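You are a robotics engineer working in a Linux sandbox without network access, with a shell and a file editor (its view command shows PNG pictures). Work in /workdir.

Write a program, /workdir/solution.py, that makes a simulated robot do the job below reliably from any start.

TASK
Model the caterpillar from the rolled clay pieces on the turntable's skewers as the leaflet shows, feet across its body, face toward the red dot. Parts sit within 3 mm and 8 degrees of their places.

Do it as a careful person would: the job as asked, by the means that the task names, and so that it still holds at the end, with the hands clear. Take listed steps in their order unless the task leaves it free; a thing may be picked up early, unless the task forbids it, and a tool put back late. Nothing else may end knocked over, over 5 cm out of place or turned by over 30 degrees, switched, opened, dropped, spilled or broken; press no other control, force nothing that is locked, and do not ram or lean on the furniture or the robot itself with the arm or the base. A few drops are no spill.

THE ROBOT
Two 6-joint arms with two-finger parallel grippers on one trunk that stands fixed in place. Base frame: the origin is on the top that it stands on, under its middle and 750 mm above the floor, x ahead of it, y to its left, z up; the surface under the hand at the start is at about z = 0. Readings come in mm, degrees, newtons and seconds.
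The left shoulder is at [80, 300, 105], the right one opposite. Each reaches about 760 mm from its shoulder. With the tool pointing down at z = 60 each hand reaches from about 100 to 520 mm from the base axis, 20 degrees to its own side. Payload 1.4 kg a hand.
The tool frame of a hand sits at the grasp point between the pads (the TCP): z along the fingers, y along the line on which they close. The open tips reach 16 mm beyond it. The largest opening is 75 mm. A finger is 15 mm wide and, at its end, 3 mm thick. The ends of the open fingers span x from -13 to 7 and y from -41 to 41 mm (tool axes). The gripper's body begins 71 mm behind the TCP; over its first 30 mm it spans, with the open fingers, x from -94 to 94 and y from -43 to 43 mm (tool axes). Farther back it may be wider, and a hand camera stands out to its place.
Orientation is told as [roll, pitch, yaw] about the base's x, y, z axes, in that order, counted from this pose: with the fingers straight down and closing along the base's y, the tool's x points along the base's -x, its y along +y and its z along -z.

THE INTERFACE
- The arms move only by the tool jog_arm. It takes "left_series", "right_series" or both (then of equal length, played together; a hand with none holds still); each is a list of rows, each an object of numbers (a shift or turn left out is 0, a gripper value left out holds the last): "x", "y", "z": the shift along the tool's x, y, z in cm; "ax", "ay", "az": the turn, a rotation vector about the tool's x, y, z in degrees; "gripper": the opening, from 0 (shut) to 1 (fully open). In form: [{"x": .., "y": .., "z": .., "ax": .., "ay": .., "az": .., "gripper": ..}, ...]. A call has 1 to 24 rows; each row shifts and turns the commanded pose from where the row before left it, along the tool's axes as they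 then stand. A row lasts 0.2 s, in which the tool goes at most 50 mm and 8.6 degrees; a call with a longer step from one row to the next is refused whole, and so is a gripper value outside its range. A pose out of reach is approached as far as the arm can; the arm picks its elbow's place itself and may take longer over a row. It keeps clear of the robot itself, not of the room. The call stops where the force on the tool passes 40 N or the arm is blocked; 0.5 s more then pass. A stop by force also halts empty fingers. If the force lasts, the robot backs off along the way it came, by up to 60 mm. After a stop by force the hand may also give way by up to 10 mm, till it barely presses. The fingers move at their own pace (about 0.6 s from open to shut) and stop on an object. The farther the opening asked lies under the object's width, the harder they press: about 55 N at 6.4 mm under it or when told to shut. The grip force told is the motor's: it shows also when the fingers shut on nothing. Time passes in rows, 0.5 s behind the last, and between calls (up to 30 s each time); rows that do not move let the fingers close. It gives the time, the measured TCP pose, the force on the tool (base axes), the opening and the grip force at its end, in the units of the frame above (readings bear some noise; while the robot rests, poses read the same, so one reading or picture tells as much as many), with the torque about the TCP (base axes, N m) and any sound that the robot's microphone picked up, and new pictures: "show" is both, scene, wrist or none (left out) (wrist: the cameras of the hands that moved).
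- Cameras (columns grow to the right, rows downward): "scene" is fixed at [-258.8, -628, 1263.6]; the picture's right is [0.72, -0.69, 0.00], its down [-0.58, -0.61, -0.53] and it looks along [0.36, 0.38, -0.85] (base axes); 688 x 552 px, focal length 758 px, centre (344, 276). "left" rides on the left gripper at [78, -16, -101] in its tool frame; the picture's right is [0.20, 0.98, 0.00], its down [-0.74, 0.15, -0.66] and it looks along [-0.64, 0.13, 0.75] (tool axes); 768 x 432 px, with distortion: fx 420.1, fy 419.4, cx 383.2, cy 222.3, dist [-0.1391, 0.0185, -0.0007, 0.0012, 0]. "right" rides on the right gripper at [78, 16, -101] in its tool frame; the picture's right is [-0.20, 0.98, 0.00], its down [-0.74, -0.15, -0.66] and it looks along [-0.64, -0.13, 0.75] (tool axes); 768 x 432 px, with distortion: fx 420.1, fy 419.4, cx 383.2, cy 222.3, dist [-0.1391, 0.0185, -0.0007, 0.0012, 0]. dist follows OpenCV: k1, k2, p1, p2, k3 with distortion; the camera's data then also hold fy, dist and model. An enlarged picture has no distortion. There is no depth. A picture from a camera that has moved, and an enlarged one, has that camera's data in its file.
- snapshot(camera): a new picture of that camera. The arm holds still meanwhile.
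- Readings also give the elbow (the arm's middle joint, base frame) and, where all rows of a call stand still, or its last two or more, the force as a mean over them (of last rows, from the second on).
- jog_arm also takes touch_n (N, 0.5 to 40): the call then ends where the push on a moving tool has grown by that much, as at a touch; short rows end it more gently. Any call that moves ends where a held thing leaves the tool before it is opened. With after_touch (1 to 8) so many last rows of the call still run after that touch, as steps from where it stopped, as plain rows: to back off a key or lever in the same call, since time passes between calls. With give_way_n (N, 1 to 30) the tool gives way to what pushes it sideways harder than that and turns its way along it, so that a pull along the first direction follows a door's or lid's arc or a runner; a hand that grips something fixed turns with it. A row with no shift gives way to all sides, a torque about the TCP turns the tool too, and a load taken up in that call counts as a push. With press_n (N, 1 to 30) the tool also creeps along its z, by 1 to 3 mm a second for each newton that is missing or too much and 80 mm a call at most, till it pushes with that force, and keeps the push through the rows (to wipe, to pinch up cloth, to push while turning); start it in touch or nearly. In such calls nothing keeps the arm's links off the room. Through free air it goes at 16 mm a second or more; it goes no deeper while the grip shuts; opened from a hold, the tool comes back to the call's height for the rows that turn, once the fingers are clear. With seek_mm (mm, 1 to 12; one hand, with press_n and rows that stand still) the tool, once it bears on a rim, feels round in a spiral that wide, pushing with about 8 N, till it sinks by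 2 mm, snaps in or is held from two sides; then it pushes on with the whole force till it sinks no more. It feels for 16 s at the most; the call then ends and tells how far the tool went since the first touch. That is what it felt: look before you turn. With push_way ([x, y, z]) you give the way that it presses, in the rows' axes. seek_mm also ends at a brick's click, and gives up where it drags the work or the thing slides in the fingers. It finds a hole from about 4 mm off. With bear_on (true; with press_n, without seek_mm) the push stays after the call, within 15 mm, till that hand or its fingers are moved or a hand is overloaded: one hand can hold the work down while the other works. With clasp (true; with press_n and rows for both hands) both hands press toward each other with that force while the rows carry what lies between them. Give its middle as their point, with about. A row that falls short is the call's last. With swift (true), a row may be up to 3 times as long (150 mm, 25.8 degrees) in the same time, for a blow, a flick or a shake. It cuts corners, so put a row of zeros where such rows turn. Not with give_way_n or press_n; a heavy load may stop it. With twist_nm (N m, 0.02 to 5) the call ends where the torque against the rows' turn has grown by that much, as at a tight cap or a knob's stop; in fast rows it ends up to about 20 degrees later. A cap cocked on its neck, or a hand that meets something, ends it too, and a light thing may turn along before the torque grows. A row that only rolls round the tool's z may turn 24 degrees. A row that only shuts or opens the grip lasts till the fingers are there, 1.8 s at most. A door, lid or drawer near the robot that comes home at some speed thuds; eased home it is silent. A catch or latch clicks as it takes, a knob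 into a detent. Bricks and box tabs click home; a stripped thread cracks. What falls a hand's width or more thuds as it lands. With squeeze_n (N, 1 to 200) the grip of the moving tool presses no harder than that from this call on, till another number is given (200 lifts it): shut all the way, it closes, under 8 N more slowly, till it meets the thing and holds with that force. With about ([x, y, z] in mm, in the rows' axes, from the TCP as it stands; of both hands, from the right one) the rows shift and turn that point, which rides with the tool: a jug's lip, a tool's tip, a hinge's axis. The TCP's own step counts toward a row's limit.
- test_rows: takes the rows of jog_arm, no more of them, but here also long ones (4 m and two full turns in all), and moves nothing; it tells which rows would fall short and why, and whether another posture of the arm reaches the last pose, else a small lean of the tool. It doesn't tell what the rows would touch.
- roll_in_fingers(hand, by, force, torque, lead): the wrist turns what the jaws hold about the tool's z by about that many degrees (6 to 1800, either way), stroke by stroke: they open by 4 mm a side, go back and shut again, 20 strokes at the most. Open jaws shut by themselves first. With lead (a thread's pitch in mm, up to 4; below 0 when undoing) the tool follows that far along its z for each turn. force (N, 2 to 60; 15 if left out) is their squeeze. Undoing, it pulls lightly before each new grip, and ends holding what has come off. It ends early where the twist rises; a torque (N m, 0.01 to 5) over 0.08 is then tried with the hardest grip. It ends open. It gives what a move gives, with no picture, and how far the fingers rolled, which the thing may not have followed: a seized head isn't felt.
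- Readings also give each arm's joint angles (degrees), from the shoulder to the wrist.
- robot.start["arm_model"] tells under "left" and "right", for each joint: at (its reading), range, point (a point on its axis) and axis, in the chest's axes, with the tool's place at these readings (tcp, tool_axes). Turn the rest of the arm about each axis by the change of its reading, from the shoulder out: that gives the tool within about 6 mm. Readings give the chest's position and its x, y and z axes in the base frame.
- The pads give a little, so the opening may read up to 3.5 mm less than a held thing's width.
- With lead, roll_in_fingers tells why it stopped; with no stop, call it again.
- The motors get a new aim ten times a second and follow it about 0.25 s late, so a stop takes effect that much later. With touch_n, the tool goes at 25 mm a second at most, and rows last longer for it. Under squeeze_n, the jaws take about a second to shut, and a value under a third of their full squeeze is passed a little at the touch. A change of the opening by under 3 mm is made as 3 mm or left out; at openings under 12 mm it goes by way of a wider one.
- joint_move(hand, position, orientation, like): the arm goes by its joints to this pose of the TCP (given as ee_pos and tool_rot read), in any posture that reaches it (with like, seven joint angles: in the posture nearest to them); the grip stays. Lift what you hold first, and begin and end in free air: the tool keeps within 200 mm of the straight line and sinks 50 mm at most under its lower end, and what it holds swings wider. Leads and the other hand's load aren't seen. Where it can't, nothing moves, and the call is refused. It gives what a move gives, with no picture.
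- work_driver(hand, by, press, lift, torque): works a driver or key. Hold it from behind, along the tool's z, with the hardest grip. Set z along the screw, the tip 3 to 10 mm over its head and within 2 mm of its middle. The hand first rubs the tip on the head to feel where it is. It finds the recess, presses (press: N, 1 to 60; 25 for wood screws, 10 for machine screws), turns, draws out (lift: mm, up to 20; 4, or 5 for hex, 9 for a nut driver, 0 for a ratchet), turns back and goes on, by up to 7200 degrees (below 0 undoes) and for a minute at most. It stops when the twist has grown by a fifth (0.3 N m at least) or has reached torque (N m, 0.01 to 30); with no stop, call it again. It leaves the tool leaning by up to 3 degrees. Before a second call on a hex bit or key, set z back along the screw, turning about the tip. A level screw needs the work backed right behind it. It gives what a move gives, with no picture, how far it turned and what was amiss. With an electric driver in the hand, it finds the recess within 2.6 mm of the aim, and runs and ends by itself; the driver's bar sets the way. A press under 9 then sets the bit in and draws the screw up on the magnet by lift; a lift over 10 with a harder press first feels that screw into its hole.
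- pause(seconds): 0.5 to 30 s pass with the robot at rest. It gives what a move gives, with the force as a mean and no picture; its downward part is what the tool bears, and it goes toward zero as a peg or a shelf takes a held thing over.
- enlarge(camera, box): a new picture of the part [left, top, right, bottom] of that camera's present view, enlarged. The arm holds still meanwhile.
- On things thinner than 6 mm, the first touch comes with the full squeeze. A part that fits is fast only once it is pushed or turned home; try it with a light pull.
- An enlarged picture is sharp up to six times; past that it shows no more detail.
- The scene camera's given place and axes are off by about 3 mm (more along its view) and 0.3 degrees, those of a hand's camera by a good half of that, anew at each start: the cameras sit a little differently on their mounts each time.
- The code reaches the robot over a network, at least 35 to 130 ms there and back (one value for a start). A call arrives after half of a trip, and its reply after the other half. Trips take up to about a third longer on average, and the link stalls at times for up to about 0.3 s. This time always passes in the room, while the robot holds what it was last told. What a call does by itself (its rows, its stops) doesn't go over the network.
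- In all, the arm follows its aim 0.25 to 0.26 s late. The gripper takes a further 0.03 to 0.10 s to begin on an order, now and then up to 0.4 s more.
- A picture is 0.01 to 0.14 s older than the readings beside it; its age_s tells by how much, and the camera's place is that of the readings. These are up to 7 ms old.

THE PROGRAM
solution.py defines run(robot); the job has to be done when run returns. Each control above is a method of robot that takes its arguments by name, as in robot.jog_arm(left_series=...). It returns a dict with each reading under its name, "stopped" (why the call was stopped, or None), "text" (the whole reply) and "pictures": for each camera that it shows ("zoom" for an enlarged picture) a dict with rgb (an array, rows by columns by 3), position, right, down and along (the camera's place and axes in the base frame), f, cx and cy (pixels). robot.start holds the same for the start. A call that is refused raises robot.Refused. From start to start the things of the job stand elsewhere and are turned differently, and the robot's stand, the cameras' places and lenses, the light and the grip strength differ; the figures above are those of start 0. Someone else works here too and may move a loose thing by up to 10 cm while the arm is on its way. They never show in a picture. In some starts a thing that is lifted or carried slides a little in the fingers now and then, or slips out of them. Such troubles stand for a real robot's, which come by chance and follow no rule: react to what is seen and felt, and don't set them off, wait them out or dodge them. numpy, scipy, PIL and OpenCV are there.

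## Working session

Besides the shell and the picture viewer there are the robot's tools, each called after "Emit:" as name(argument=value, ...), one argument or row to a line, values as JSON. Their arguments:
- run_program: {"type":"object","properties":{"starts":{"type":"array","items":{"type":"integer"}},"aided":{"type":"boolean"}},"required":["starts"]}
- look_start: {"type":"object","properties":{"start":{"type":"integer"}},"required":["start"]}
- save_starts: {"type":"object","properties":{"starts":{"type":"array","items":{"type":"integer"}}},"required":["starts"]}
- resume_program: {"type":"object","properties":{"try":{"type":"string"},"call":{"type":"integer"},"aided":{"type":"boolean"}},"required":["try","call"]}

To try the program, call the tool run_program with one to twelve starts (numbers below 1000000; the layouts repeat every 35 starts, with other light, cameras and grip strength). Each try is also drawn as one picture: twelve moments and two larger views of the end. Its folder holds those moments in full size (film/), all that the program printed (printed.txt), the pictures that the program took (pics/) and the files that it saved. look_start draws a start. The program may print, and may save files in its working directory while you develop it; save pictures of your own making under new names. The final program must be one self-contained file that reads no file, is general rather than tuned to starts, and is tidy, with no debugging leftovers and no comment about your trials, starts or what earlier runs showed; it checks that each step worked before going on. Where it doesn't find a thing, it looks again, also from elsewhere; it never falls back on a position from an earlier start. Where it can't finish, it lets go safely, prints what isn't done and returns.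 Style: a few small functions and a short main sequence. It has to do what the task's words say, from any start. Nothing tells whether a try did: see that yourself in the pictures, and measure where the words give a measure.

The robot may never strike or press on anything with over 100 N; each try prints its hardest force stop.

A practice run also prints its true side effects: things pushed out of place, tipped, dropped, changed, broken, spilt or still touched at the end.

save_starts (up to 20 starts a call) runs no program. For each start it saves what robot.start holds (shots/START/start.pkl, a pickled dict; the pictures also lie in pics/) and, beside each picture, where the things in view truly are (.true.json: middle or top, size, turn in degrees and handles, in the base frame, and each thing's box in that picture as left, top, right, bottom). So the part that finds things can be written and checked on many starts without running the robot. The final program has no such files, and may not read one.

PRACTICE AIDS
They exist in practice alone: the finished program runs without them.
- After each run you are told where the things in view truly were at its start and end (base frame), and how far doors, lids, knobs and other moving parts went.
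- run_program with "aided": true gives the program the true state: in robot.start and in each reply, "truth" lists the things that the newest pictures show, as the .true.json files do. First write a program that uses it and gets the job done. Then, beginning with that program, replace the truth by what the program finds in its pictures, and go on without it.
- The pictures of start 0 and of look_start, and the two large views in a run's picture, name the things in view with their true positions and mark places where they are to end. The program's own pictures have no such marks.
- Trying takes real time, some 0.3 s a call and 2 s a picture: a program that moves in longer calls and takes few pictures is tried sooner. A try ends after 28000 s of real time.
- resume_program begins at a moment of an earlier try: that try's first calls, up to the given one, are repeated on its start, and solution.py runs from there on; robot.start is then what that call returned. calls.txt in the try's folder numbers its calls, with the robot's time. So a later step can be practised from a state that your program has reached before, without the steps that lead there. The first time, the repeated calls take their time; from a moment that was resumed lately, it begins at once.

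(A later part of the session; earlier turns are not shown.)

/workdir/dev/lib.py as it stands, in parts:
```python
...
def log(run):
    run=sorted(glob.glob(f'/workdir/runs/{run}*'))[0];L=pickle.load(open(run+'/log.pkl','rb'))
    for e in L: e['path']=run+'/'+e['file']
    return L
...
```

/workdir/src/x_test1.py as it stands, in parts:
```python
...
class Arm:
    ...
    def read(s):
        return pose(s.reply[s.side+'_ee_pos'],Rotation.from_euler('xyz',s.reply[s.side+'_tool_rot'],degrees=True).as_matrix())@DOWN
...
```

```bash
cd /workdir && cat src/i_task.py
```

```text
# ---------------------------------------------------------------- the steps

def examine(room, part):
    """Look closely at a sighted part, from more sides if need be, till its pose is sure."""
    kind, bearing = part.kind, DICE.uniform(0, 360)
    for direction in [Z, *apply(turn(Z, bearing + np.array([0, 90, 180, 270, 45])), X + 0.8 * Z)]:
        arm = room.view(part.pose[:3, 3], (200, 250, 320), direction)
        notice(room, arm.look())
        part = min((p for p in room.loose if p.kind is kind), key=lambda p: gap(p.pose, part.pose)[0], default=None)
        if part is None:
            raise Trouble(f'the {kind.name} is no longer there')
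        if norm(part.pose[:3, 3] - arm.eye()[:3, 3]) < 360:
            fit = recognise(arm.look(part.pose[:3, 3], kind.radius + 10), kind, pose(part.pose[:3, 3]), [4, 4, 8, 100])
            if is_sure(kind, fit):
                part.pose, part.score = settled(room, kind, fit.pose), 1
                return part
    room.loose.remove(part)
    raise Trouble(f'the {kind.name} cannot be made out')


def is_sure(kind, fit):
    doubt = np.sqrt(np.diag(np.linalg.inv(fit.certainty)))[3:5].max()
    return fit.quality > 0.55 and (kind in (BOBBLE, FEELER) or fit.marks > (kind is HEAD) and doubt < 5)


def find(room, kind):
    search(room, kind)
    return examine(room, max((p for p in room.loose if p.kind is kind), key=lambda p: p.score + DICE.uniform(0, 0.1)))


def look_again(room, arm, part, spread):
    """The pose of a part that should be near where it was; None if it is not."""
    picture = arm.look(part.pose[:3, 3], part.kind.radius + 10)
    for other in room.built:
        picture = picture.behind(other.kind.solids, room.turntable @ other.pose)
    fit = recognise(picture, part.kind, part.pose, spread)
    return fit.pose if fit.quality > 0.5 else None


def ease(arm, goal, within=1):
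    """Go gently to a pose near things; True if the tool got there, or touched only just short of it."""
    for _ in range(2):
        with suppress(Stopped):
            arm.straight(goal, within, touch_n=10)
        if gap(arm.tool(), goal)[0] < 4:
            return True
    return False


def approach(room, part, onward):
    """Bring open fingers before a part and see that it lies as planned; gives the arm, its goal and the part's width."""
    kind = part.kind
    for _ in range(3):
        cost, arm, tool, width = best_grasp(room, part, onward)
        if np.isinf(cost):
            raise OutOfReach(f'no way to take the {kind.name}')
        arm.grip(width + OPEN)
        room.travel(arm, backward(arm.base(), withdrawn(tool)))
        planned, seen = part.pose, look_again(room, arm, part, [3, 3, 2, 25 if kind is FEELER else 8])
        if seen is None:
            break
        part.pose = seen if kind is not FEELER else settled(room, kind, seen)
        if gap(seen, planned)[0] < 6 and kind.difference(seen, planned) < 12:
            return arm, pose(seen[:3, 3] - planned[:3, 3]) @ tool, width
    raise Trouble(f'the {kind.name} does not lie as it did')


def grasp(room, part, onward):
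    arm, tool, width = approach(room, part, onward)
    arm.straight(withdrawn(tool, 20), 2)
    if ease(arm, tool):
        arm.grip(0)
        if abs(arm.width() + 1 - width) < 3.5:
            arm.load = Part(part.kind, inv(arm.tool()) @ part.pose)
            arm.load.pose[1, 3] = 0
            return arm
    release(arm, width)
    raise Trouble(f'the fingers missed the {part.kind.name}')


def release(arm, width):
    arm.load = None
    arm.grip(width + OPEN)
    arm.straight(withdrawn(arm.tool()))


def measure_load(room, arm):
    """See how the part sits in the fingers; gives by how much that has changed."""
    kind, before = arm.load.kind, arm.load.pose
    seen = look_again(room, arm, Part(kind, arm.tool() @ before), [3, 3, 3, 12]) if arm.holds() else None
    if seen is None:
        raise Trouble(f'the {kind.name} has slipped')
    arm.load.pose = inv(arm.tool()) @ seen
    return gap(arm.load.pose, before)[0], kind.difference(arm.load.pose, before)


def set_down(room, arm, onward):
    tool = best_rest(room, arm, onward)
    room.travel(arm, backward(arm.base(), raised(tool, APPROACH)))
    ease(arm, tool)
    part = Part(arm.load.kind, pose((arm.tool() @ arm.load.pose)[:3, 3]), 0.9)
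    room.loose.append(part)
    release(arm, arm.width())
    return part


def fetch(room, seat):
    """Take up a part in a grip that can seat it, setting it down and taking it anew till it is so."""
    part, onward = find(room, seat.kind), onward_costs(room, seat)
    for _ in range(6):
        arm = grasp(room, part, with_detour(onward))
        room.loose.remove(part)
        arm.straight(raised(arm.tool(), APPROACH))
        measure_load(room, arm)
        if best_seating(room, arm, seat):
            return arm
        part = examine(room, set_down(room, arm, onward))
    raise Trouble(f'no grip serves to seat the {seat.kind.name}')


def sight_turntable(room, arm):
    """Where the turntable stands as this camera sees it from here."""
    fit = Fit([arm.look()], room.model(), room.turntable, [2.5, 0.6], (10, 6, 4, 3))
    if fit.quality < 0.55:
        raise Lost('the turntable is not where it was')
    return fit.pose


def sight_seat(room, arm, seat):
    """The seat's pose as the camera sees it from here: a feeler goes by the head, all else by the turntable."""
    turntable = sight_turntable(room, arm)
    if seat.kind is not FEELER:
        return turntable @ seat.pose
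    head = next(other for other in SEATS if other.kind is HEAD).pose
    picture = arm.look((turntable @ head)[:3, 3], 36)
    if arm.load:
        picture = picture.behind(FEELER.solids, arm.tool() @ arm.load.pose)
    fit = recognise(picture, HEAD, turntable @ head, [1.5, 1.5, 1.5, 5])
    if fit.quality < 0.5:
        raise Trouble('the head cannot be made out')
    return pose((fit.pose @ inv(head) @ seat.pose)[:3, 3], turntable[:3, :3])


def tool_for(arm, goal):
    """The tool pose that brings the load to a goal with the least turn."""
    period = arm.load.kind.period
    tools = goal @ turn(Z, np.arange(0, 360, period if period > 15 else 1)) @ inv(arm.load.pose)
    return tools[gap(tools, arm.tool())[1].argmin()]


def thread_on(room, arm, seat):
    """Line the load up over its seat, see that it threads on, lower it and let go."""
    tool, height = best_seating(room, arm, seat)
    room.travel(arm, backward(arm.base(), raised(tool, seat.depth + HOVER)))
    for _ in range(4):
        measure_load(room, arm)
        goal = sight_seat(room, arm, seat)
        arm.straight(raised(tool_for(arm, goal), seat.depth + 8), 1.5)
        measure_load(room, arm)
        tool = tool_for(arm, goal)
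        arm.straight(raised(tool, seat.depth + 3), 0.7)
        if ease(arm, raised(tool, max(seat.depth - 8, height)), 1.5) and np.less(measure_load(room, arm), (3, 10)).all():
            for above in np.linspace(max(seat.depth - 8, height), height, 2 + int(seat.depth / 20))[1:]:
                ease(arm, raised(tool, above), 2)
            return release(arm, arm.width())
        arm.straight(raised(tool, seat.depth + HOVER))
    raise Trouble(f'the {seat.kind.name} does not thread on')


def inspect(room, seat):
    """The part that is on a seat's skewer, if any, and the seat's pose as seen with it."""
    point, side = (room.turntable @ seat.pose)[:3, 3], room.turntable[:3, 1]
    arm = room.view(point, (200, 250, 320), 1.2 * Z + side * np.sign(side @ (room.busy.base()[:3, 3] - point)))
    goal = sight_seat(room, arm, seat)
    seen = look_again(room, arm, Part(seat.kind, goal), [1.5, 1.5, 5, 10])
    threaded = seen is not None and norm((seen - goal)[:2, 3]) < 5 and angle(seen[:3, 2], Z) < 25
    return Part(seat.kind, seen) if threaded else None, goal


def straighten(room, seat):
    """See that a seat's part sits true, and turn or press it home if it does not; it then counts as built in."""
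    for _ in range(4):
        part, goal = inspect(room, seat)
        if part is None:
            raise Lost(f'the {seat.kind.name} is not on its seat')
        if part.pose[2, 3] - goal[2, 3] < 2.5 and (seat.kind.period == 15 or seat.kind.difference(part.pose, goal) < 5):
            return room.built.append(Part(seat.kind, seat.pose))
        arm = grasp(room, part, dict.fromkeys(room.arms, np.zeros(ATTITUDES.shape[:3])))
        try:
            ease(arm, tool_for(arm, goal))
        finally:
            release(arm, arm.width())
    raise Trouble(f'the {seat.kind.name} does not sit true')


def back_off(arm):
    """Rise straight up, as far as the arm can, to above the skewers."""
    for height in (220, 190, 160, 120, 80):
        with suppress(OutOfReach):
            return arm.straight(raised(arm.tool(), max(height - arm.tool()[2, 3], 10)))


def recover(room, trouble):
    """Get clear, find out what has moved, and empty the hand."""
    arm, lost = room.busy, isinstance(trouble, Lost)
    back_off(arm)
    if arm.load and not arm.holds():
        arm.load, lost = None, True
    seen = level(find_turntable(room, arm).pose)
    if np.greater(gap(seen, room.turntable), (5, 2)).any():
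        room.turntable, lost = seen, True
    if lost:
        survey(room)
    if arm.load:
        set_down(room, arm, {arm: np.zeros(ATTITUDES.shape[:3])})


def build(room, seat):
    """Bring one part to its seat, with new attempts after any trouble."""
    trouble = None
    for _ in range(8):
        try:
            if trouble:
                recover(room, trouble)
            if not (trouble and inspect(room, seat)[0]):
                thread_on(room, fetch(room, seat), seat)
            return straighten(room, seat)
        except Trouble as error:
            trouble = error
            print(f'{error}; trying again')
    raise trouble


def prepare(robot):
    """Calibrate both arms on the turntable and survey the table; begin anew if things move meanwhile."""
    room = Room(robot)
    for arm in room.arms:
        room.travel(arm, overlook(arm))
    for _ in range(4):
        try:
            room.turntable = None
            for arm in room.arms:
                calibrate(room, arm)
            if not room.arms[0].learn(find_turntable(room, room.arms[0]), room.turntable):
                raise Lost('the turntable was moved')
            survey(room)
            return room
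        except Trouble as error:
            print(f'{error}; trying again')
    raise Trouble('the table cannot be surveyed')


def run(robot):
    room = prepare(robot)
    for seat in SEATS:
        build(room, seat)
    room.travel(room.busy, overlook(room.busy))
```

```bash
cd /workdir && ls runs | tail -8; tail -75 runs/014_start10/dev.txt; cat dev/s.py; cat dev/lib.py
```

```text
011_start17
012_start1
013_start14
013_start3
013_start39
013_start9
014_start10
014_start7
[580 t803 v163] inspect head [-0.4  0.9 -0.9 -0.5 -0.  -0.9]
[580 t803 v163] build head DONE cpu 137
[583 t808 v165]    examine feeler q0.99 m0 at [ 213.8 -127.1   18. ] tilt 79 moved [-0.2  0.9 -0.4] 78.8 true [223.0, -139.0, 16.0] 81 -24.0
[583 t808 v165] best_grasp feeler 2.7 left pitch -9 slant -0 17.0
[588 t826 v166]    approach feeler q1.00 m0 at [ 214.4 -127.3   19.3] tilt 81 moved [ 0.5 -0.2  0.1] 1.8 true [223.0, -139.0, 16.0] 81 -24.0
[591 t829 v166]       straight 2 3 err [ 0.8 -0.1  0.4] 0.2deg F [-0.7  1.1 -0.9] 26.7
[597 t834 v166]       straight 1 6 err [-0.7 -1.5  1.5] 0.3deg F [ 0.6 -1.4 -0.2] 26.7
[600 t837 v167]    measure_load feeler q0.89 m0 at [ 215.4 -126.1   63.7] tilt 81 moved [0.3 0.1 0.4] 0.8 true [223.0, -138.0, 61.0] 81 -24.0
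[600 t837 v167] best_seating pitch 72 slant 0 2.0
[600 t837 v167] best_seating pitch 72 slant 0 2.0
[602 t844 v168]    measure_load feeler q1.00 m0 at [355.8 -38.  238.9] tilt 1 moved [ 0.2  0.  -0.2] 0.2 true [369.0, -38.0, 224.0] 0 -75.0
[603 t844 v169] sight_turntable [-1.7  0.7 -0.   0.1 -0.2  0.1]
[604 t844 v170]    sight_seat head q0.97 m1 at [357.6 -47.  141.1] tilt 1 moved [-0.   0.  -0.5] 0.4 true [371.0, -47.0, 143.0] 0 -91.0
[607 t848 v170]       straight 1.5 3 err [0.5 0.  1.2] 0.2deg F [0.2 0.5 0.1] 15.8
[608 t848 v171]    measure_load feeler q1.00 m0 at [358.  -34.  210.5] tilt 1 moved [-0.  -0.1  0.1] 0.4 true [372.0, -34.0, 196.0] 1 -75.0
[613 t852 v171]       straight 0.7 5 err [ 0.5 -0.4  0. ] 0.3deg F [-0.5  1.  -1.1] 15.8
[614 t853 v171]       straight 1.5 1 err [ 0.2 -0.4  0.8] 0.4deg F [ 0.  -1.6  0.1] 15.8
[615 t853 v172]    measure_load feeler q1.00 m0 at [357.6 -34.4 194. ] tilt 3 moved [-0.1  0.   0.1] 2.8 true [372.0, -35.0, 180.0] 1 -74.0
[616 t854 v172]       straight 2 1 err [ 0.1 -0.2  1.7] 0.2deg F [-0.6  0.4  0.6] 15.8
[620 t859 v173] sight_turntable [-0.8 -0.8 -0.9 -0.  -0.   0.2]
[621 t859 v174]    sight_seat head q0.86 m3 at [356.4 -48.5 140.3] tilt 0 moved [ 0.2 -0.3 -0.5] 1.2 true [371.0, -47.0, 143.0] 0 -91.0
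[622 t859 v175]    inspect feeler q1.00 m0 at [357.3 -33.9 188.1] tilt 3 moved [ 0.5  2.1 -0.5] 3.5 true [372.0, -34.0, 174.0] 3 -75.0
[622 t859 v175] inspect feeler [-2.1  0.5 -0.5  1.5 -3.1 -0. ]
[622 t859 v175] build feeler DONE cpu 147
[627 t874 v177]    examine feeler q0.94 m0 at [ 295.3 -427.3   19.5] tilt 79 moved [-0.7 -1.3  1.1] 78.9 true [297.0, -416.0, 16.0] 81 -135.0
[627 t874 v177] best_grasp feeler 31.1 right pitch 9 slant 0 17.0
[630 t882 v178]    approach feeler q1.00 m0 at [ 294.1 -427.2   18.9] tilt 75 moved [-1.2  0.  -0.2] 3.7 true [297.0, -416.0, 16.0] 81 -135.0
[632 t884 v178]       straight 2 2 err [ 0.1  0.2 -1. ] 0.2deg F [-1.3  1.3  0.1] 28.1
[633 t886 v178]       straight 1 1 err [ 0.4 -0.   0.7] 0.3deg F [ 0.1 -0.1 -0.2] 28.1
[636 t888 v179]    measure_load feeler q0.98 m0 at [ 293.2 -426.9   60.8] tilt 70 moved [ 0.6  0.6 -2.2] 6.3 true [296.0, -416.0, 57.0] 81 -135.0
[636 t888 v179] best_seating none
[636 t888 v179] best_rest [ 266.4 -308.7   28.7] pitch 20 slant -0 tilt 80
[639 t897 v179]       straight 1 2 err [-0.  -0.1 -0.9] 0.3deg F [-0.1  0.3  0.6] 15.8
[644 t902 v181]    examine feeler q0.93 m0 at [ 268.1 -303.5   19.4] tilt 71 moved [ 0.1 -1.5  1. ] 71.1 true [286.0, -288.0, 16.0] 81 164.0
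[644 t902 v181] best_grasp feeler 3.5 right pitch -1 slant 0 17.0
[648 t911 v182]    approach feeler q0.97 m0 at [ 268.6 -303.2   18.9] tilt 80 moved [ 0.5  0.3 -0.6] 9.1 true [286.0, -288.0, 16.0] 81 164.0
[649 t913 v182]       straight 2 1 err [-0.  -0.3 -0.2] 0.5deg F [-0.2 -0.1  0.9] 26.1
[651 t915 v182]       straight 1 2 err [ 0.1 -0.  -0.4] 0.1deg F [ 0.2 -0.2  0.3] 26.1
[654 t918 v183]    measure_load feeler q1.00 m0 at [ 267.7 -303.4   59.6] tilt 80 moved [-0.7 -0.2 -0.8] 1.5 true [285.0, -288.0, 57.0] 81 163.0
[654 t918 v183] best_seating none
[654 t918 v183] best_rest [ 248.6 -345.7   31.2] pitch 0 slant 0 tilt 79
[660 t928 v183]       straight 1 5 err [ 0.8 -0.1  0.2] 0.3deg F [-0.2 -0.4 -0.9] 15.8
[665 t932 v185]    examine feeler q0.99 m0 at [ 252.9 -346.9   19.3] tilt 79 moved [-1.1 -0.9  0.9] 79.1 true [266.0, -330.0, 16.0] 81 177.0
[665 t932 v185] best_grasp feeler 3.3 right pitch -9 slant 0 17.0
[668 t937 v186]    approach feeler q1.00 m0 at [ 253.5 -345.5   18.4] tilt 81 moved [ 0.6  1.4 -0.6] 3.7 true [266.0, -330.0, 16.0] 81 177.0
[669 t938 v186]       straight 2 1 err [ 0.1 -1.3  1. ] 0.4deg F [ 0.7  0.4 -0.5] 26.1
[670 t940 v186]       straight 1 1 err [ 0.4 -0.7  0.1] 0.4deg F [ 0.  -0.2 -0.3] 26.1
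[673 t943 v187]    measure_load feeler q0.98 m0 at [ 251.2 -343.6   60.1] tilt 80 moved [-0.9  1.4 -0.4] 1.4 true [264.0, -329.0, 58.0] 81 177.0
[673 t943 v187] best_seating none
[673 t943 v187] best_rest [ 258.2 -408.    30.9] pitch -10 slant -0 tilt 81
[676 t950 v187]       straight 1 2 err [ 0.6 -0.6 -0.2] 0.4deg F [-0.2 -0.4 -0.3] 15.8
[681 t956 v189]    examine feeler q0.94 m0 at [ 258.  -406.4   16.9] tilt 59 moved [-0.8  0.6 -2.3] 58.5 true [279.0, -393.0, 16.0] 81 142.0
[681 t956 v189] best_grasp feeler 5.4 right pitch 1 slant 0 17.0
[684 t960 v190]    approach feeler q0.97 m0 at [ 259.4 -406.9   17.7] tilt 80 moved [ 1.4 -0.5  0.8] 21.7 true [279.0, -393.0, 16.0] 81 142.0
[684 t960 v190] best_grasp feeler 3.6 right pitch -10 slant 0 17.0
[687 t963 v191]    approach feeler q0.98 m0 at [ 259.5 -406.6   18.4] tilt 81 moved [0.1 0.3 0. ] 0.6 true [279.0, -393.0, 16.0] 81 142.0
[689 t965 v191]       straight 2 2 err [ 0.   0.6 -0.2] 0.3deg F [-0.2 -0.1  0.2] 25.7
[694 t970 v191]       straight 1 5 err [-0.6  0.2 -0.1] 0.2deg F [-0.5 -0.2 -0.1] 25.7
[697 t973 v192]    measure_load feeler q1.00 m0 at [ 259.1 -404.9   59.8] tilt 80 moved [-0.5  0.8 -0.3] 1.1 true [279.0, -392.0, 58.0] 81 142.0
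[697 t973 v192] best_seating pitch 70 slant 1 2.0
[697 t973 v192] best_seating pitch 70 slant 1 2.0
[700 t982 v193]    measure_load feeler q0.98 m0 at [357.7 -64.9 240.7] tilt 1 moved [-0.  -0.1  0.2] 0.3 true [373.0, -65.0, 226.0] 2 -34.0
[701 t982 v194] sight_turntable [-1.7 -0.5  1.1  0.1 -0.1  0. ]
[702 t982 v195]    sight_seat head q0.80 m1 at [356.2 -47.4 142.6] tilt 1 moved [-0.4 -0.2 -0.2] 0.7 true [371.0, -47.0, 143.0] 0 -91.0
[708 t988 v195]       straight 1.5 6 err [-0.5 -1.4 -2. ] 0.6deg F [ 0.1 -0.1 -0.4] 15.8
[709 t988 v196]    measure_load feeler q1.00 m0 at [355.  -61.3 208.7] tilt 0 moved [-0.   0.1 -0. ] 0.2 true [370.0, -61.0, 194.0] 1 -33.0
[712 t991 v196]       straight 0.7 3 err [ 0.1 -0.4 -0.3] 0.2deg F [-0.1  0.   0.2] 15.8
[713 t992 v196]       straight 1.5 1 err [ 0.5 -0.   0.6] 0.3deg F [ 0.3 -0.2  0.1] 15.8
[714 t992 v197]    measure_load feeler q0.97 m0 at [356.2 -60.1 195.4] tilt 1 moved [ 0.1 -0.1  0.1] 0.5 true [371.0, -60.0, 181.0] 1 -33.0
[715 t993 v197]       straight 2 1 err [ 0.5 -1.1 -1. ] 0.3deg F [0.9 0.1 0.5] 15.8
[719 t999 v198] sight_turntable [-0.5  0.7  0.8  0.1 -0.3  0.2]
[720 t999 v199]    sight_seat head q0.82 m4 at [358.  -47.7 141.2] tilt 0 moved [ 0.4  0.4 -1. ] 1.9 true [371.0, -47.0, 143.0] 0 -92.0
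[721 t999 v200]    inspect feeler q0.98 m0 at [357.1 -61.3 188.9] tilt 2 moved [-0.6 -1.1 -0.6] 2.4 true [371.0, -61.0, 174.0] 1 -33.0
[721 t999 v200] inspect feeler [ 1.1 -0.6 -0.6  1.8  1.5  0.3]
[721 t999 v200] build feeler DONE cpu 176
exec(open('/workdir/dev/lib.py').read())
idx=[i for a in sys.argv[2:] for i in (range(int(a.split('-')[0]),int(a.split('-')[1])+1) if '-' in a else [int(a)])]
show(sys.argv[1],idx,3 if len(idx)<10 else 4,620 if len(idx)<10 else 470)
import pickle,time,glob,json,os,sys
for _f in sorted(glob.glob('/workdir/src/[a-w]_*.py')): exec(compile(open(_f).read(),_f,'exec'))
np.set_printoptions(precision=2,suppress=True,linewidth=200)
def log(run):
    run=sorted(glob.glob(f'/workdir/runs/{run}*'))[0];L=pickle.load(open(run+'/log.pkl','rb'))
    for e in L: e['path']=run+'/'+e['file']
    return L
def picture(e): return Picture(dict(e,rgb=cv2.imread(e['path'])[:,:,::-1].copy()),e['eye'],[(hand_shapes(e['width']),e['tool'])],e.get('cast',0))
def fake(n):
    class R: start=pickle.load(open(f'/workdir/shots/{n}/start.pkl','rb'))
    return Room(R)
def draw(pic,shapes,T,im=None,col=(0,255,0),k=1):
    im=cv2.resize(pic.rgb[:,:,::-1],None,fx=k,fy=k,interpolation=cv2.INTER_CUBIC) if im is None else im
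    P=outline(pic,shapes,T)[0]
    for u in pic.pixels(apply(T,P)): cv2.circle(im,tuple(map(int,((u+.5)*k-.5)*16)),18,col,-1,cv2.LINE_AA,4)
    return im
def sheet(ims,cols,w,out='/workdir/viz/m.png',names=None):
    ims=[cv2.resize(i,(w,int(w*ims[0].shape[0]/ims[0].shape[1])),interpolation=cv2.INTER_AREA) for i in ims]
    for i,n in zip(ims,names or []): cv2.putText(i,str(n),(2,12),0,.42,(0,0,0),3);cv2.putText(i,str(n),(2,12),0,.42,(0,255,255),1)
    while len(ims)%cols: ims.append(ims[0]*0)
    cv2.imwrite(out,np.vstack([np.hstack(ims[i:i+cols]) for i in range(0,len(ims),cols)]))
def crop(pic,im,c,r):
    u=pic.pixels(np.array(c,float));s=r*pic.f/apply(inv(pic.pose),np.array(c,float))[2]/200
    return cv2.warpAffine(im,np.array([[s,0,u[0]-200*s],[0,s,u[1]-200*s]]),(400,400),flags=cv2.INTER_CUBIC|cv2.WARP_INVERSE_MAP)
RUNS=('012','013_start3','013_start9','013_start14','013_start39')
def truths(L): return pickle.load(open(os.path.dirname(L[0]['path'])+'/truth.pkl','rb'))
def furniture(L):
    T=truths(L);t=[t for t in T if 'turntable' in t['name']][0];TT=pose([*t['centre'][:2],46])@turn(Z,t['yaw'])
    b=[t for t in T if 'board' in t['name']];B=pose([*b[0]['centre'][:2],0])@turn(Z,b[0]['yaw']+90) if b else pose([t['centre'][0]-20,t['centre'][1],0])
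    return TT,B,B@pose([167.5,-14,0])
def replay(L,TT,shapes,verbose=False):
    """redo the calibration from the 'cal' pictures and set every entry's eye and tool"""
    room=fake(0);sig=[]
    for arm in room.arms:
        mine=[e for e in L if e['side']==arm.side];arm.given_mount=mine[0]['given_mount']
        for e in mine:
            if e['tag']!='cal': continue
            arm.reading=lambda:e['reading'];pic=picture(e);seen=inv(pic.pose)@TT;pic.pose=arm.eye();pic.blockers=[(hand_shapes(75),arm.tool())]
            fit=max((Fit([pic],shapes,g,[20,6]) for g in (slide(pic,shapes,pic.pose@seen,45),pic.pose@seen)),key=lambda f:f.quality)
            if fit.quality>.65: sig.append(arm.learn(fit,TT))
        for e in mine: arm.reading=lambda:e['reading'];e['eye'],e['tool']=arm.eye(),arm.tool()
        if verbose: print(arm.errors)
    return sig
KIND={k.name:k for k in KINDS}
def show(run,idx,cols=4,w=480,overlay=True):
    L=log(run);ims=[];names=[]
    for i in idx:
        f=glob.glob(os.path.dirname(L[0]['path'])+f'/v{i:03d}_*')[0];im=cv2.imread(f)
        if i<len(L) and overlay:
            for k,g,s,T,q,m in L[i].get('fits',[]): im=draw(picture(L[i]),KIND[k].shapes,T,im)
        ims.append(im);names.append(os.path.basename(f)[:-4])
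    sheet(ims,cols,w,names=names)
```

View /workdir/start0/pics/000_scene.png

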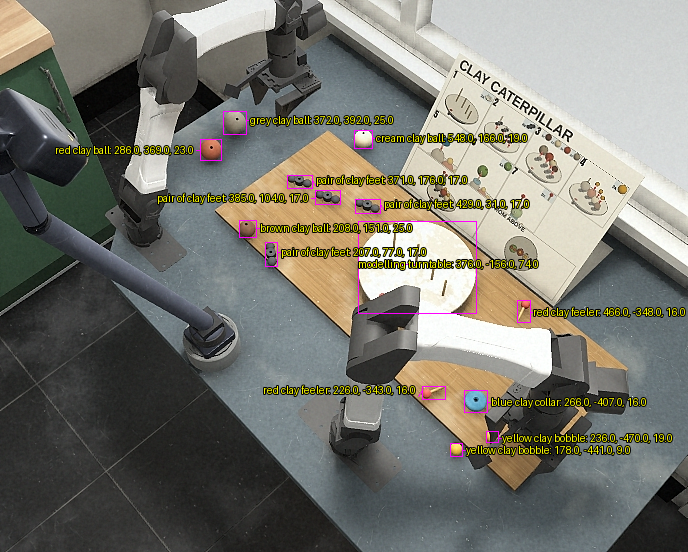

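```bash
cd /workdir && ls runs/014_start10 | grep -v '^v[0-9]' ; ls runs/014_start10/film; cat runs/014_start10/printed.txt | tail; python3 dev/s.py 014_start10 174 175 193 195 197 199 200; nproc; free -g
```

```text
calls.txt
dev.txt
film
film.png
log.pkl
pics
printed.txt
solution.py
00_0s.png
01_37s.png
02_72s.png
03_117s.png
04_170s.png
05_247s.png
06_345s.png
07_480s.png
08_659s.png
09_770s.png
10_902s.png
11_1004s.png
built 15 t 1004.2 calls 722 pics 200
2
               total        used        free      shared  buff/cache   available
Mem:               3           0           3           0           0           3
Swap:              0           0           0Traceback (most recent call last):
  File "/workdir/dev/s.py", line 3, in <module>
    show(sys.argv[1],idx,3 if len(idx)<10 else 4,620 if len(idx)<10 else 470)
    ~~~~^^^^^^^^^^^^^^^^^^^^^^^^^^^^^^^^^^^^^^^^^^^^^^^^^^^^^^^^^^^^^^^^^^^^^
  File "<string>", line 48, in show
IndexError: list index out of range
```

View /workdir/viz/m.png

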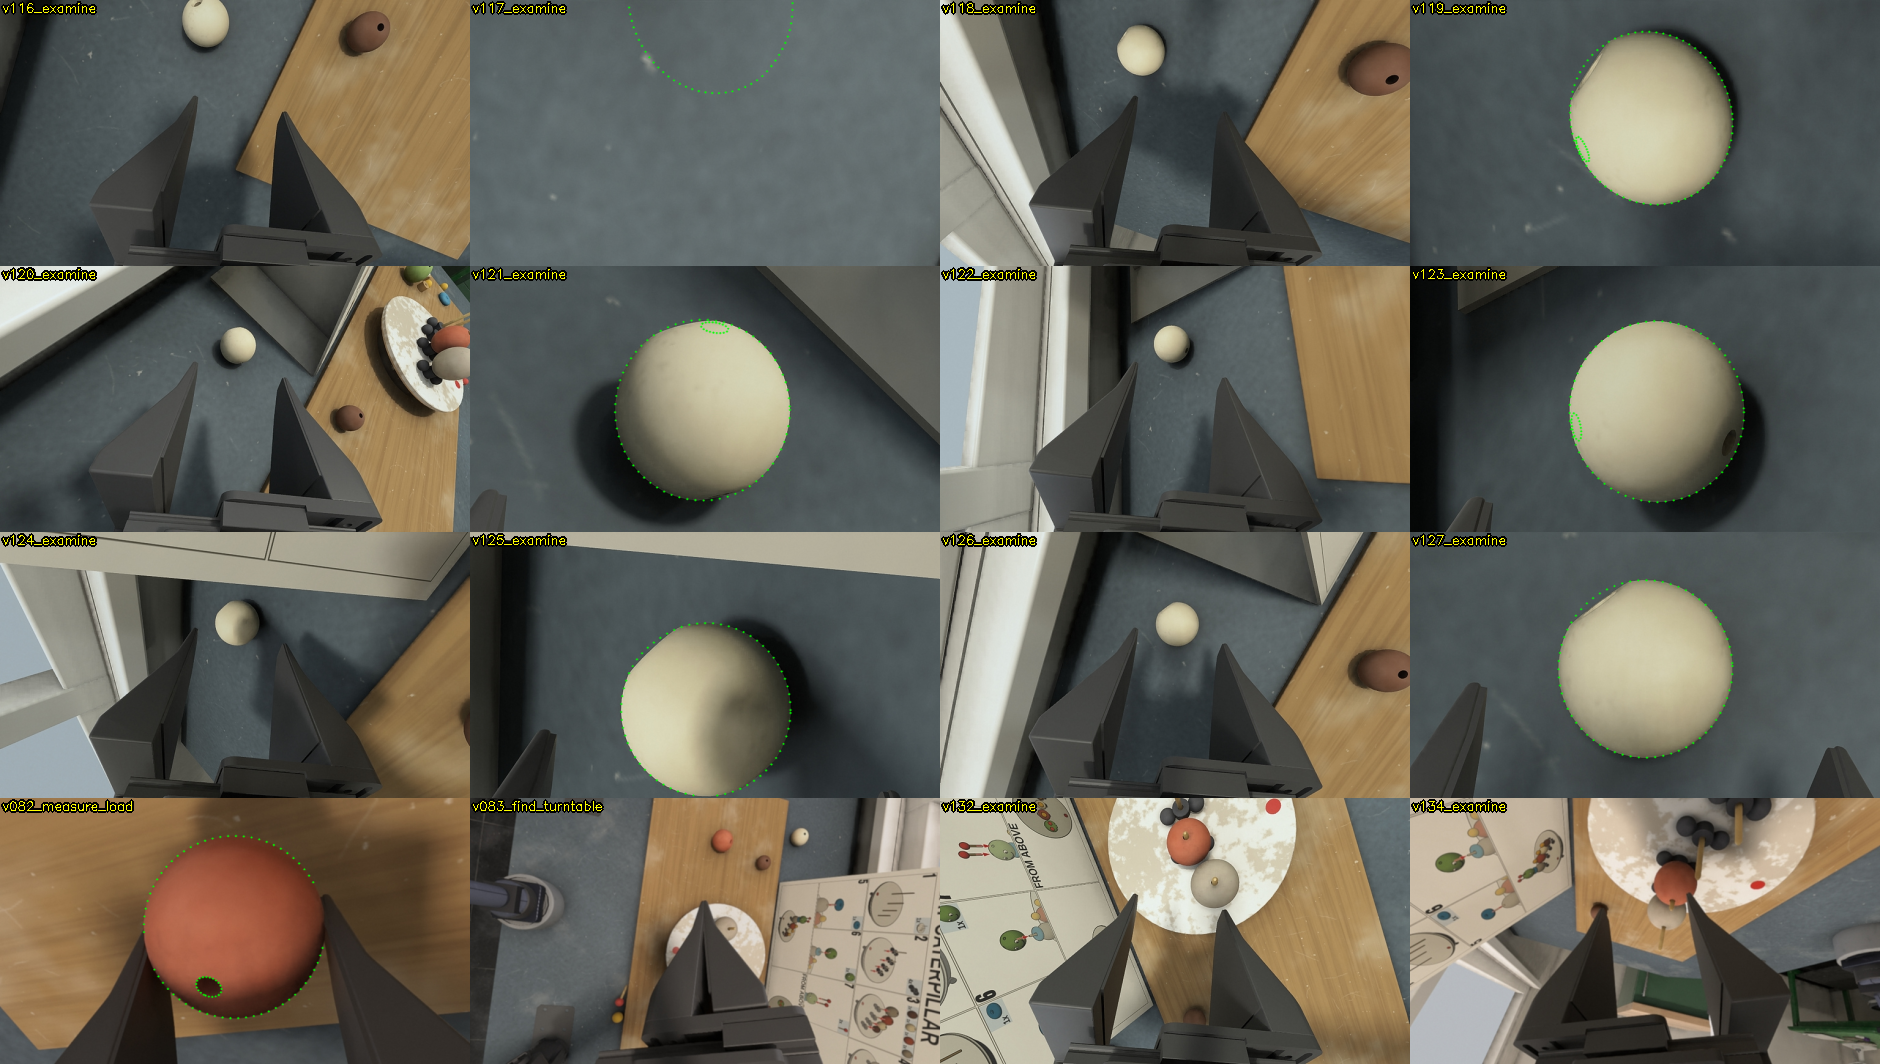

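```bash
cd /workdir && python3 dev/s.py 014_start10 171 173 174 192 194 195 196 198 199
```

```text
(no output)
```

View /workdir/viz/m.png

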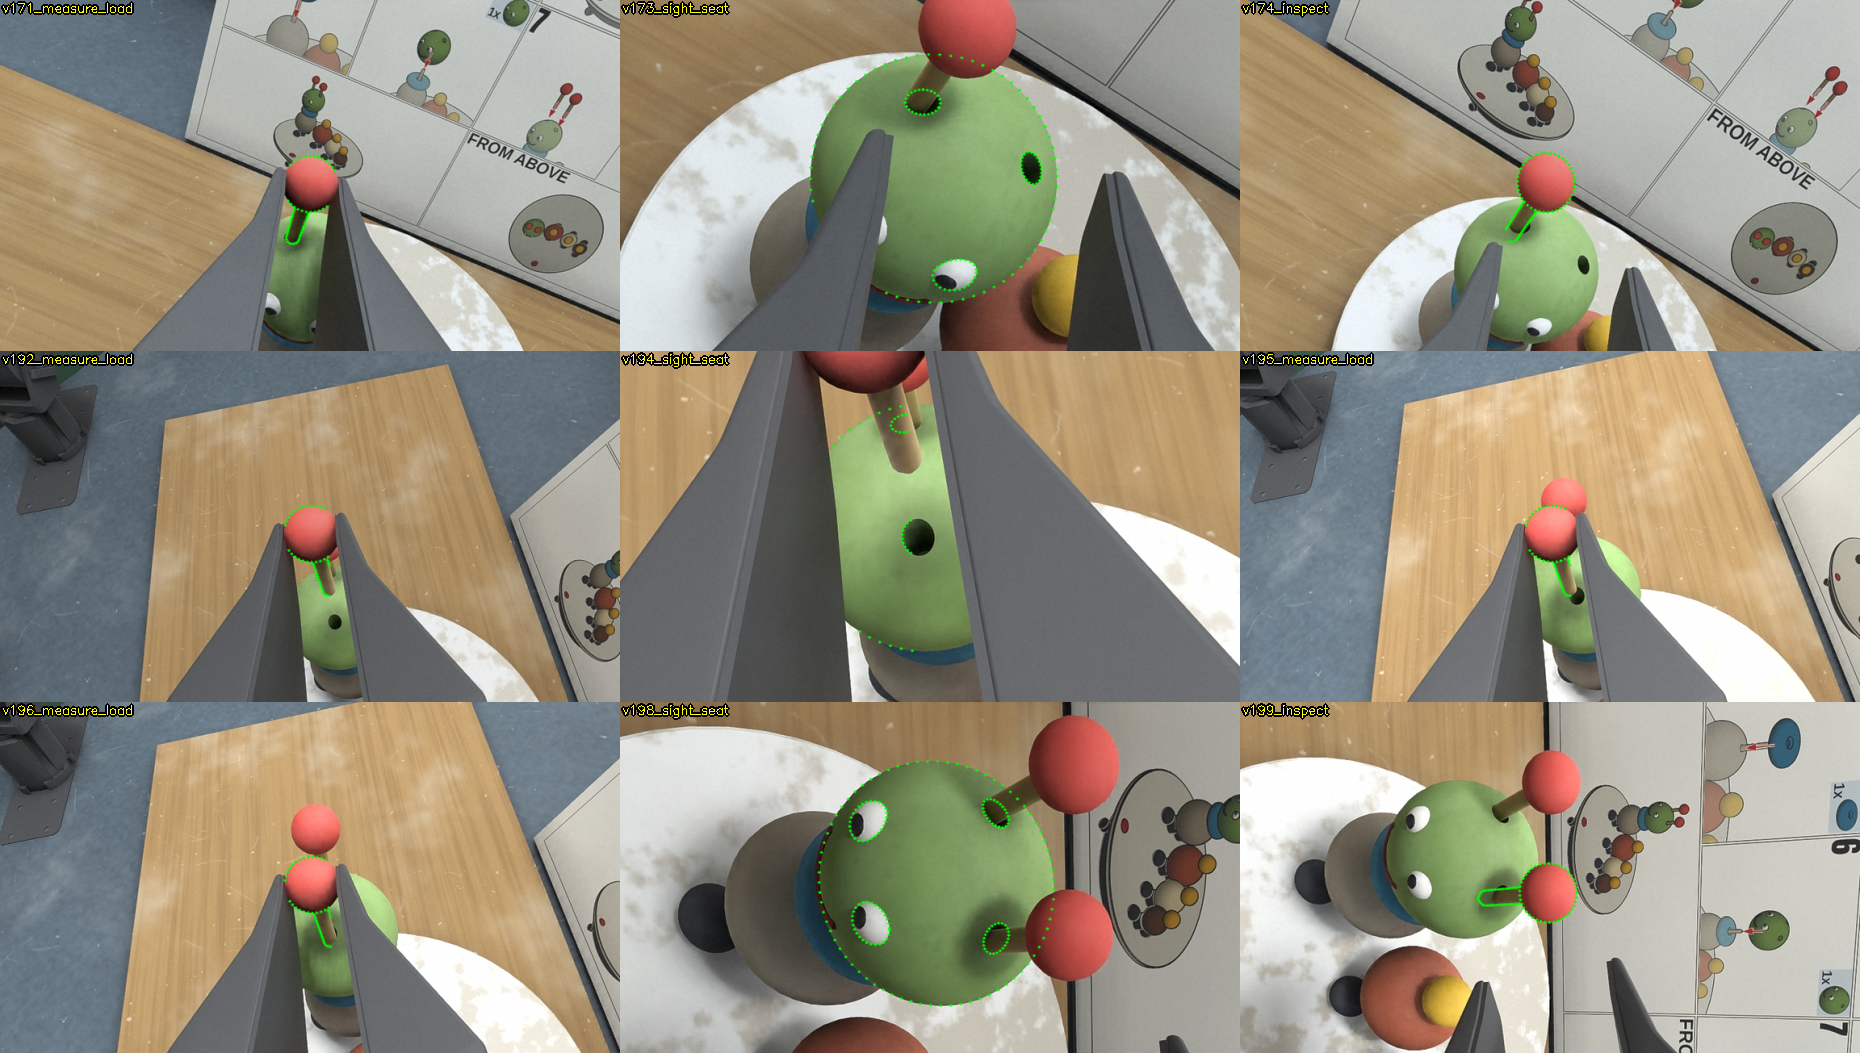

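```bash
cd /workdir && cat > /tmp/t1.py <<'E'
exec(open('/workdir/dev/lib.py').read())
L=log('014_start10')
for i in range(160,len(L)):
    e=L[i]
    print(i,e['tag'],e['call'],[(t['name'][-6:],t['centre'],t['tilt'],t['yaw']) for t in e['truth'] or [] if ('feeler' in t['name'] and t['centre'][2]>100) or 'head' in t['name']])
print([t for t in L[-1]['truth'] if 'feeler' in t['name'] or 'turntable' in t['name']])
E
python3 /tmp/t1.py
```

```text
160 measure_load 573 [('y head', [371.0, -47.0, 156.0], 1, -91.0)]
161 sight_turntable 579 [('y head', [371.0, -47.0, 143.0], 0, -91.0)]
162 inspect 580 [('y head', [371.0, -47.0, 143.0], 0, -91.0)]
163 examine 582 [('y head', [371.0, -47.0, 143.0], 0, -91.0)]
164 examine 583 [('y head', [371.0, -47.0, 143.0], 0, -91.0)]
165 approach 588 [('y head', [371.0, -47.0, 143.0], 0, -91.0)]
166 measure_load 600 [('y head', [371.0, -47.0, 143.0], 0, -91.0)]
167 measure_load 602 [('y head', [371.0, -47.0, 143.0], 0, -91.0), ('feeler', [369.0, -38.0, 224.0], 0, -75.0)]
168 sight_turntable 603 [('y head', [371.0, -47.0, 143.0], 0, -91.0), ('feeler', [369.0, -38.0, 224.0], 0, -75.0)]
169 sight_seat 604 [('y head', [371.0, -47.0, 143.0], 0, -91.0), ('feeler', [369.0, -38.0, 224.0], 0, -75.0)]
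170 measure_load 608 [('y head', [371.0, -47.0, 143.0], 0, -91.0), ('feeler', [372.0, -34.0, 196.0], 1, -75.0)]
171 measure_load 615 [('y head', [371.0, -47.0, 143.0], 0, -91.0), ('feeler', [372.0, -35.0, 180.0], 1, -74.0)]
172 sight_turntable 620 [('y head', [371.0, -47.0, 143.0], 0, -91.0), ('feeler', [372.0, -34.0, 174.0], 3, -75.0)]
173 sight_seat 621 [('y head', [371.0, -47.0, 143.0], 0, -91.0), ('feeler', [372.0, -34.0, 174.0], 3, -75.0)]
174 inspect 622 [('y head', [371.0, -47.0, 143.0], 0, -91.0), ('feeler', [372.0, -34.0, 174.0], 3, -75.0)]
175 examine 626 [('y head', [371.0, -47.0, 143.0], 0, -91.0), ('feeler', [372.0, -34.0, 174.0], 3, -75.0)]
176 examine 627 [('y head', [371.0, -47.0, 143.0], 0, -91.0), ('feeler', [372.0, -34.0, 174.0], 3, -75.0)]
177 approach 630 [('y head', [371.0, -47.0, 143.0], 0, -91.0), ('feeler', [372.0, -34.0, 174.0], 3, -75.0)]
178 measure_load 636 [('y head', [371.0, -47.0, 143.0], 0, -91.0), ('feeler', [372.0, -33.0, 174.0], 3, -75.0)]
179 examine 643 [('y head', [371.0, -47.0, 143.0], 0, -91.0), ('feeler', [372.0, -33.0, 174.0], 3, -75.0)]
180 examine 644 [('y head', [371.0, -47.0, 143.0], 0, -91.0), ('feeler', [372.0, -33.0, 174.0], 3, -75.0)]
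181 approach 648 [('y head', [371.0, -47.0, 143.0], 0, -91.0), ('feeler', [372.0, -33.0, 174.0], 3, -75.0)]
182 measure_load 654 [('y head', [371.0, -47.0, 143.0], 0, -91.0), ('feeler', [372.0, -33.0, 174.0], 3, -75.0)]
183 examine 664 [('y head', [371.0, -47.0, 143.0], 0, -91.0), ('feeler', [372.0, -33.0, 174.0], 3, -75.0)]
184 examine 665 [('y head', [371.0, -47.0, 143.0], 0, -91.0), ('feeler', [372.0, -33.0, 174.0], 3, -75.0)]
185 approach 668 [('y head', [371.0, -47.0, 143.0], 0, -91.0), ('feeler', [372.0, -33.0, 174.0], 3, -75.0)]
186 measure_load 673 [('y head', [371.0, -47.0, 143.0], 0, -91.0), ('feeler', [372.0, -33.0, 174.0], 3, -75.0)]
187 examine 680 [('y head', [371.0, -47.0, 143.0], 0, -91.0), ('feeler', [372.0, -33.0, 174.0], 3, -75.0)]
188 examine 681 [('y head', [371.0, -47.0, 143.0], 0, -91.0), ('feeler', [372.0, -33.0, 174.0], 3, -75.0)]
189 approach 684 [('y head', [371.0, -47.0, 143.0], 0, -91.0), ('feeler', [372.0, -33.0, 174.0], 3, -75.0)]
190 approach 687 [('y head', [371.0, -47.0, 143.0], 0, -91.0), ('feeler', [372.0, -33.0, 174.0], 3, -75.0)]
191 measure_load 697 [('y head', [371.0, -47.0, 143.0], 0, -91.0), ('feeler', [372.0, -33.0, 174.0], 3, -75.0)]
192 measure_load 700 [('y head', [371.0, -47.0, 143.0], 0, -91.0), ('feeler', [372.0, -33.0, 174.0], 3, -75.0), ('feeler', [373.0, -65.0, 226.0], 2, -34.0)]
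193 sight_turntable 701 [('y head', [371.0, -47.0, 143.0], 0, -91.0), ('feeler', [372.0, -33.0, 174.0], 3, -75.0), ('feeler', [373.0, -65.0, 225.0], 2, -34.0)]
194 sight_seat 702 [('y head', [371.0, -47.0, 143.0], 0, -91.0), ('feeler', [372.0, -33.0, 174.0], 3, -75.0), ('feeler', [373.0, -65.0, 225.0], 2, -34.0)]
195 measure_load 709 [('y head', [371.0, -47.0, 143.0], 0, -91.0), ('feeler', [372.0, -33.0, 174.0], 3, -75.0), ('feeler', [370.0, -61.0, 194.0], 1, -33.0)]
196 measure_load 714 [('y head', [371.0, -47.0, 143.0], 0, -91.0), ('feeler', [372.0, -33.0, 174.0], 7, -75.0), ('feeler', [371.0, -60.0, 181.0], 1, -33.0)]
197 sight_turntable 719 [('y head', [371.0, -47.0, 143.0], 0, -92.0), ('feeler', [373.0, -32.0, 174.0], 9, -75.0), ('feeler', [371.0, -61.0, 174.0], 1, -33.0)]
198 sight_seat 720 [('y head', [371.0, -47.0, 143.0], 0, -92.0), ('feeler', [373.0, -32.0, 174.0], 9, -75.0), ('feeler', [371.0, -61.0, 174.0], 1, -33.0)]
199 inspect 721 [('y head', [371.0, -47.0, 143.0], 0, -92.0), ('feeler', [373.0, -32.0, 174.0], 9, -75.0), ('feeler', [371.0, -61.0, 174.0], 1, -33.0)]
[{'name': 'modelling turntable', 'centre': [376.0, -106.0, 74.0], 'size': [224.0, 224.0, 128.0], 'yaw': -90.0, 'tilt': 0, 'foot_top_z': [10.0, 138.0]}, {'name': 'red clay feeler', 'centre': [373.0, -32.0, 174.0], 'size': [17.0, 16.0, 46.0], 'yaw': -75.0, 'tilt': 9, 'foot_top_z': [149.0, 199.0]}, {'name': 'red clay feeler', 'centre': [371.0, -61.0, 174.0], 'size': [17.0, 16.0, 46.0], 'yaw': -33.0, 'tilt': 1, 'foot_top_z': [151.0, 197.0]}]
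```

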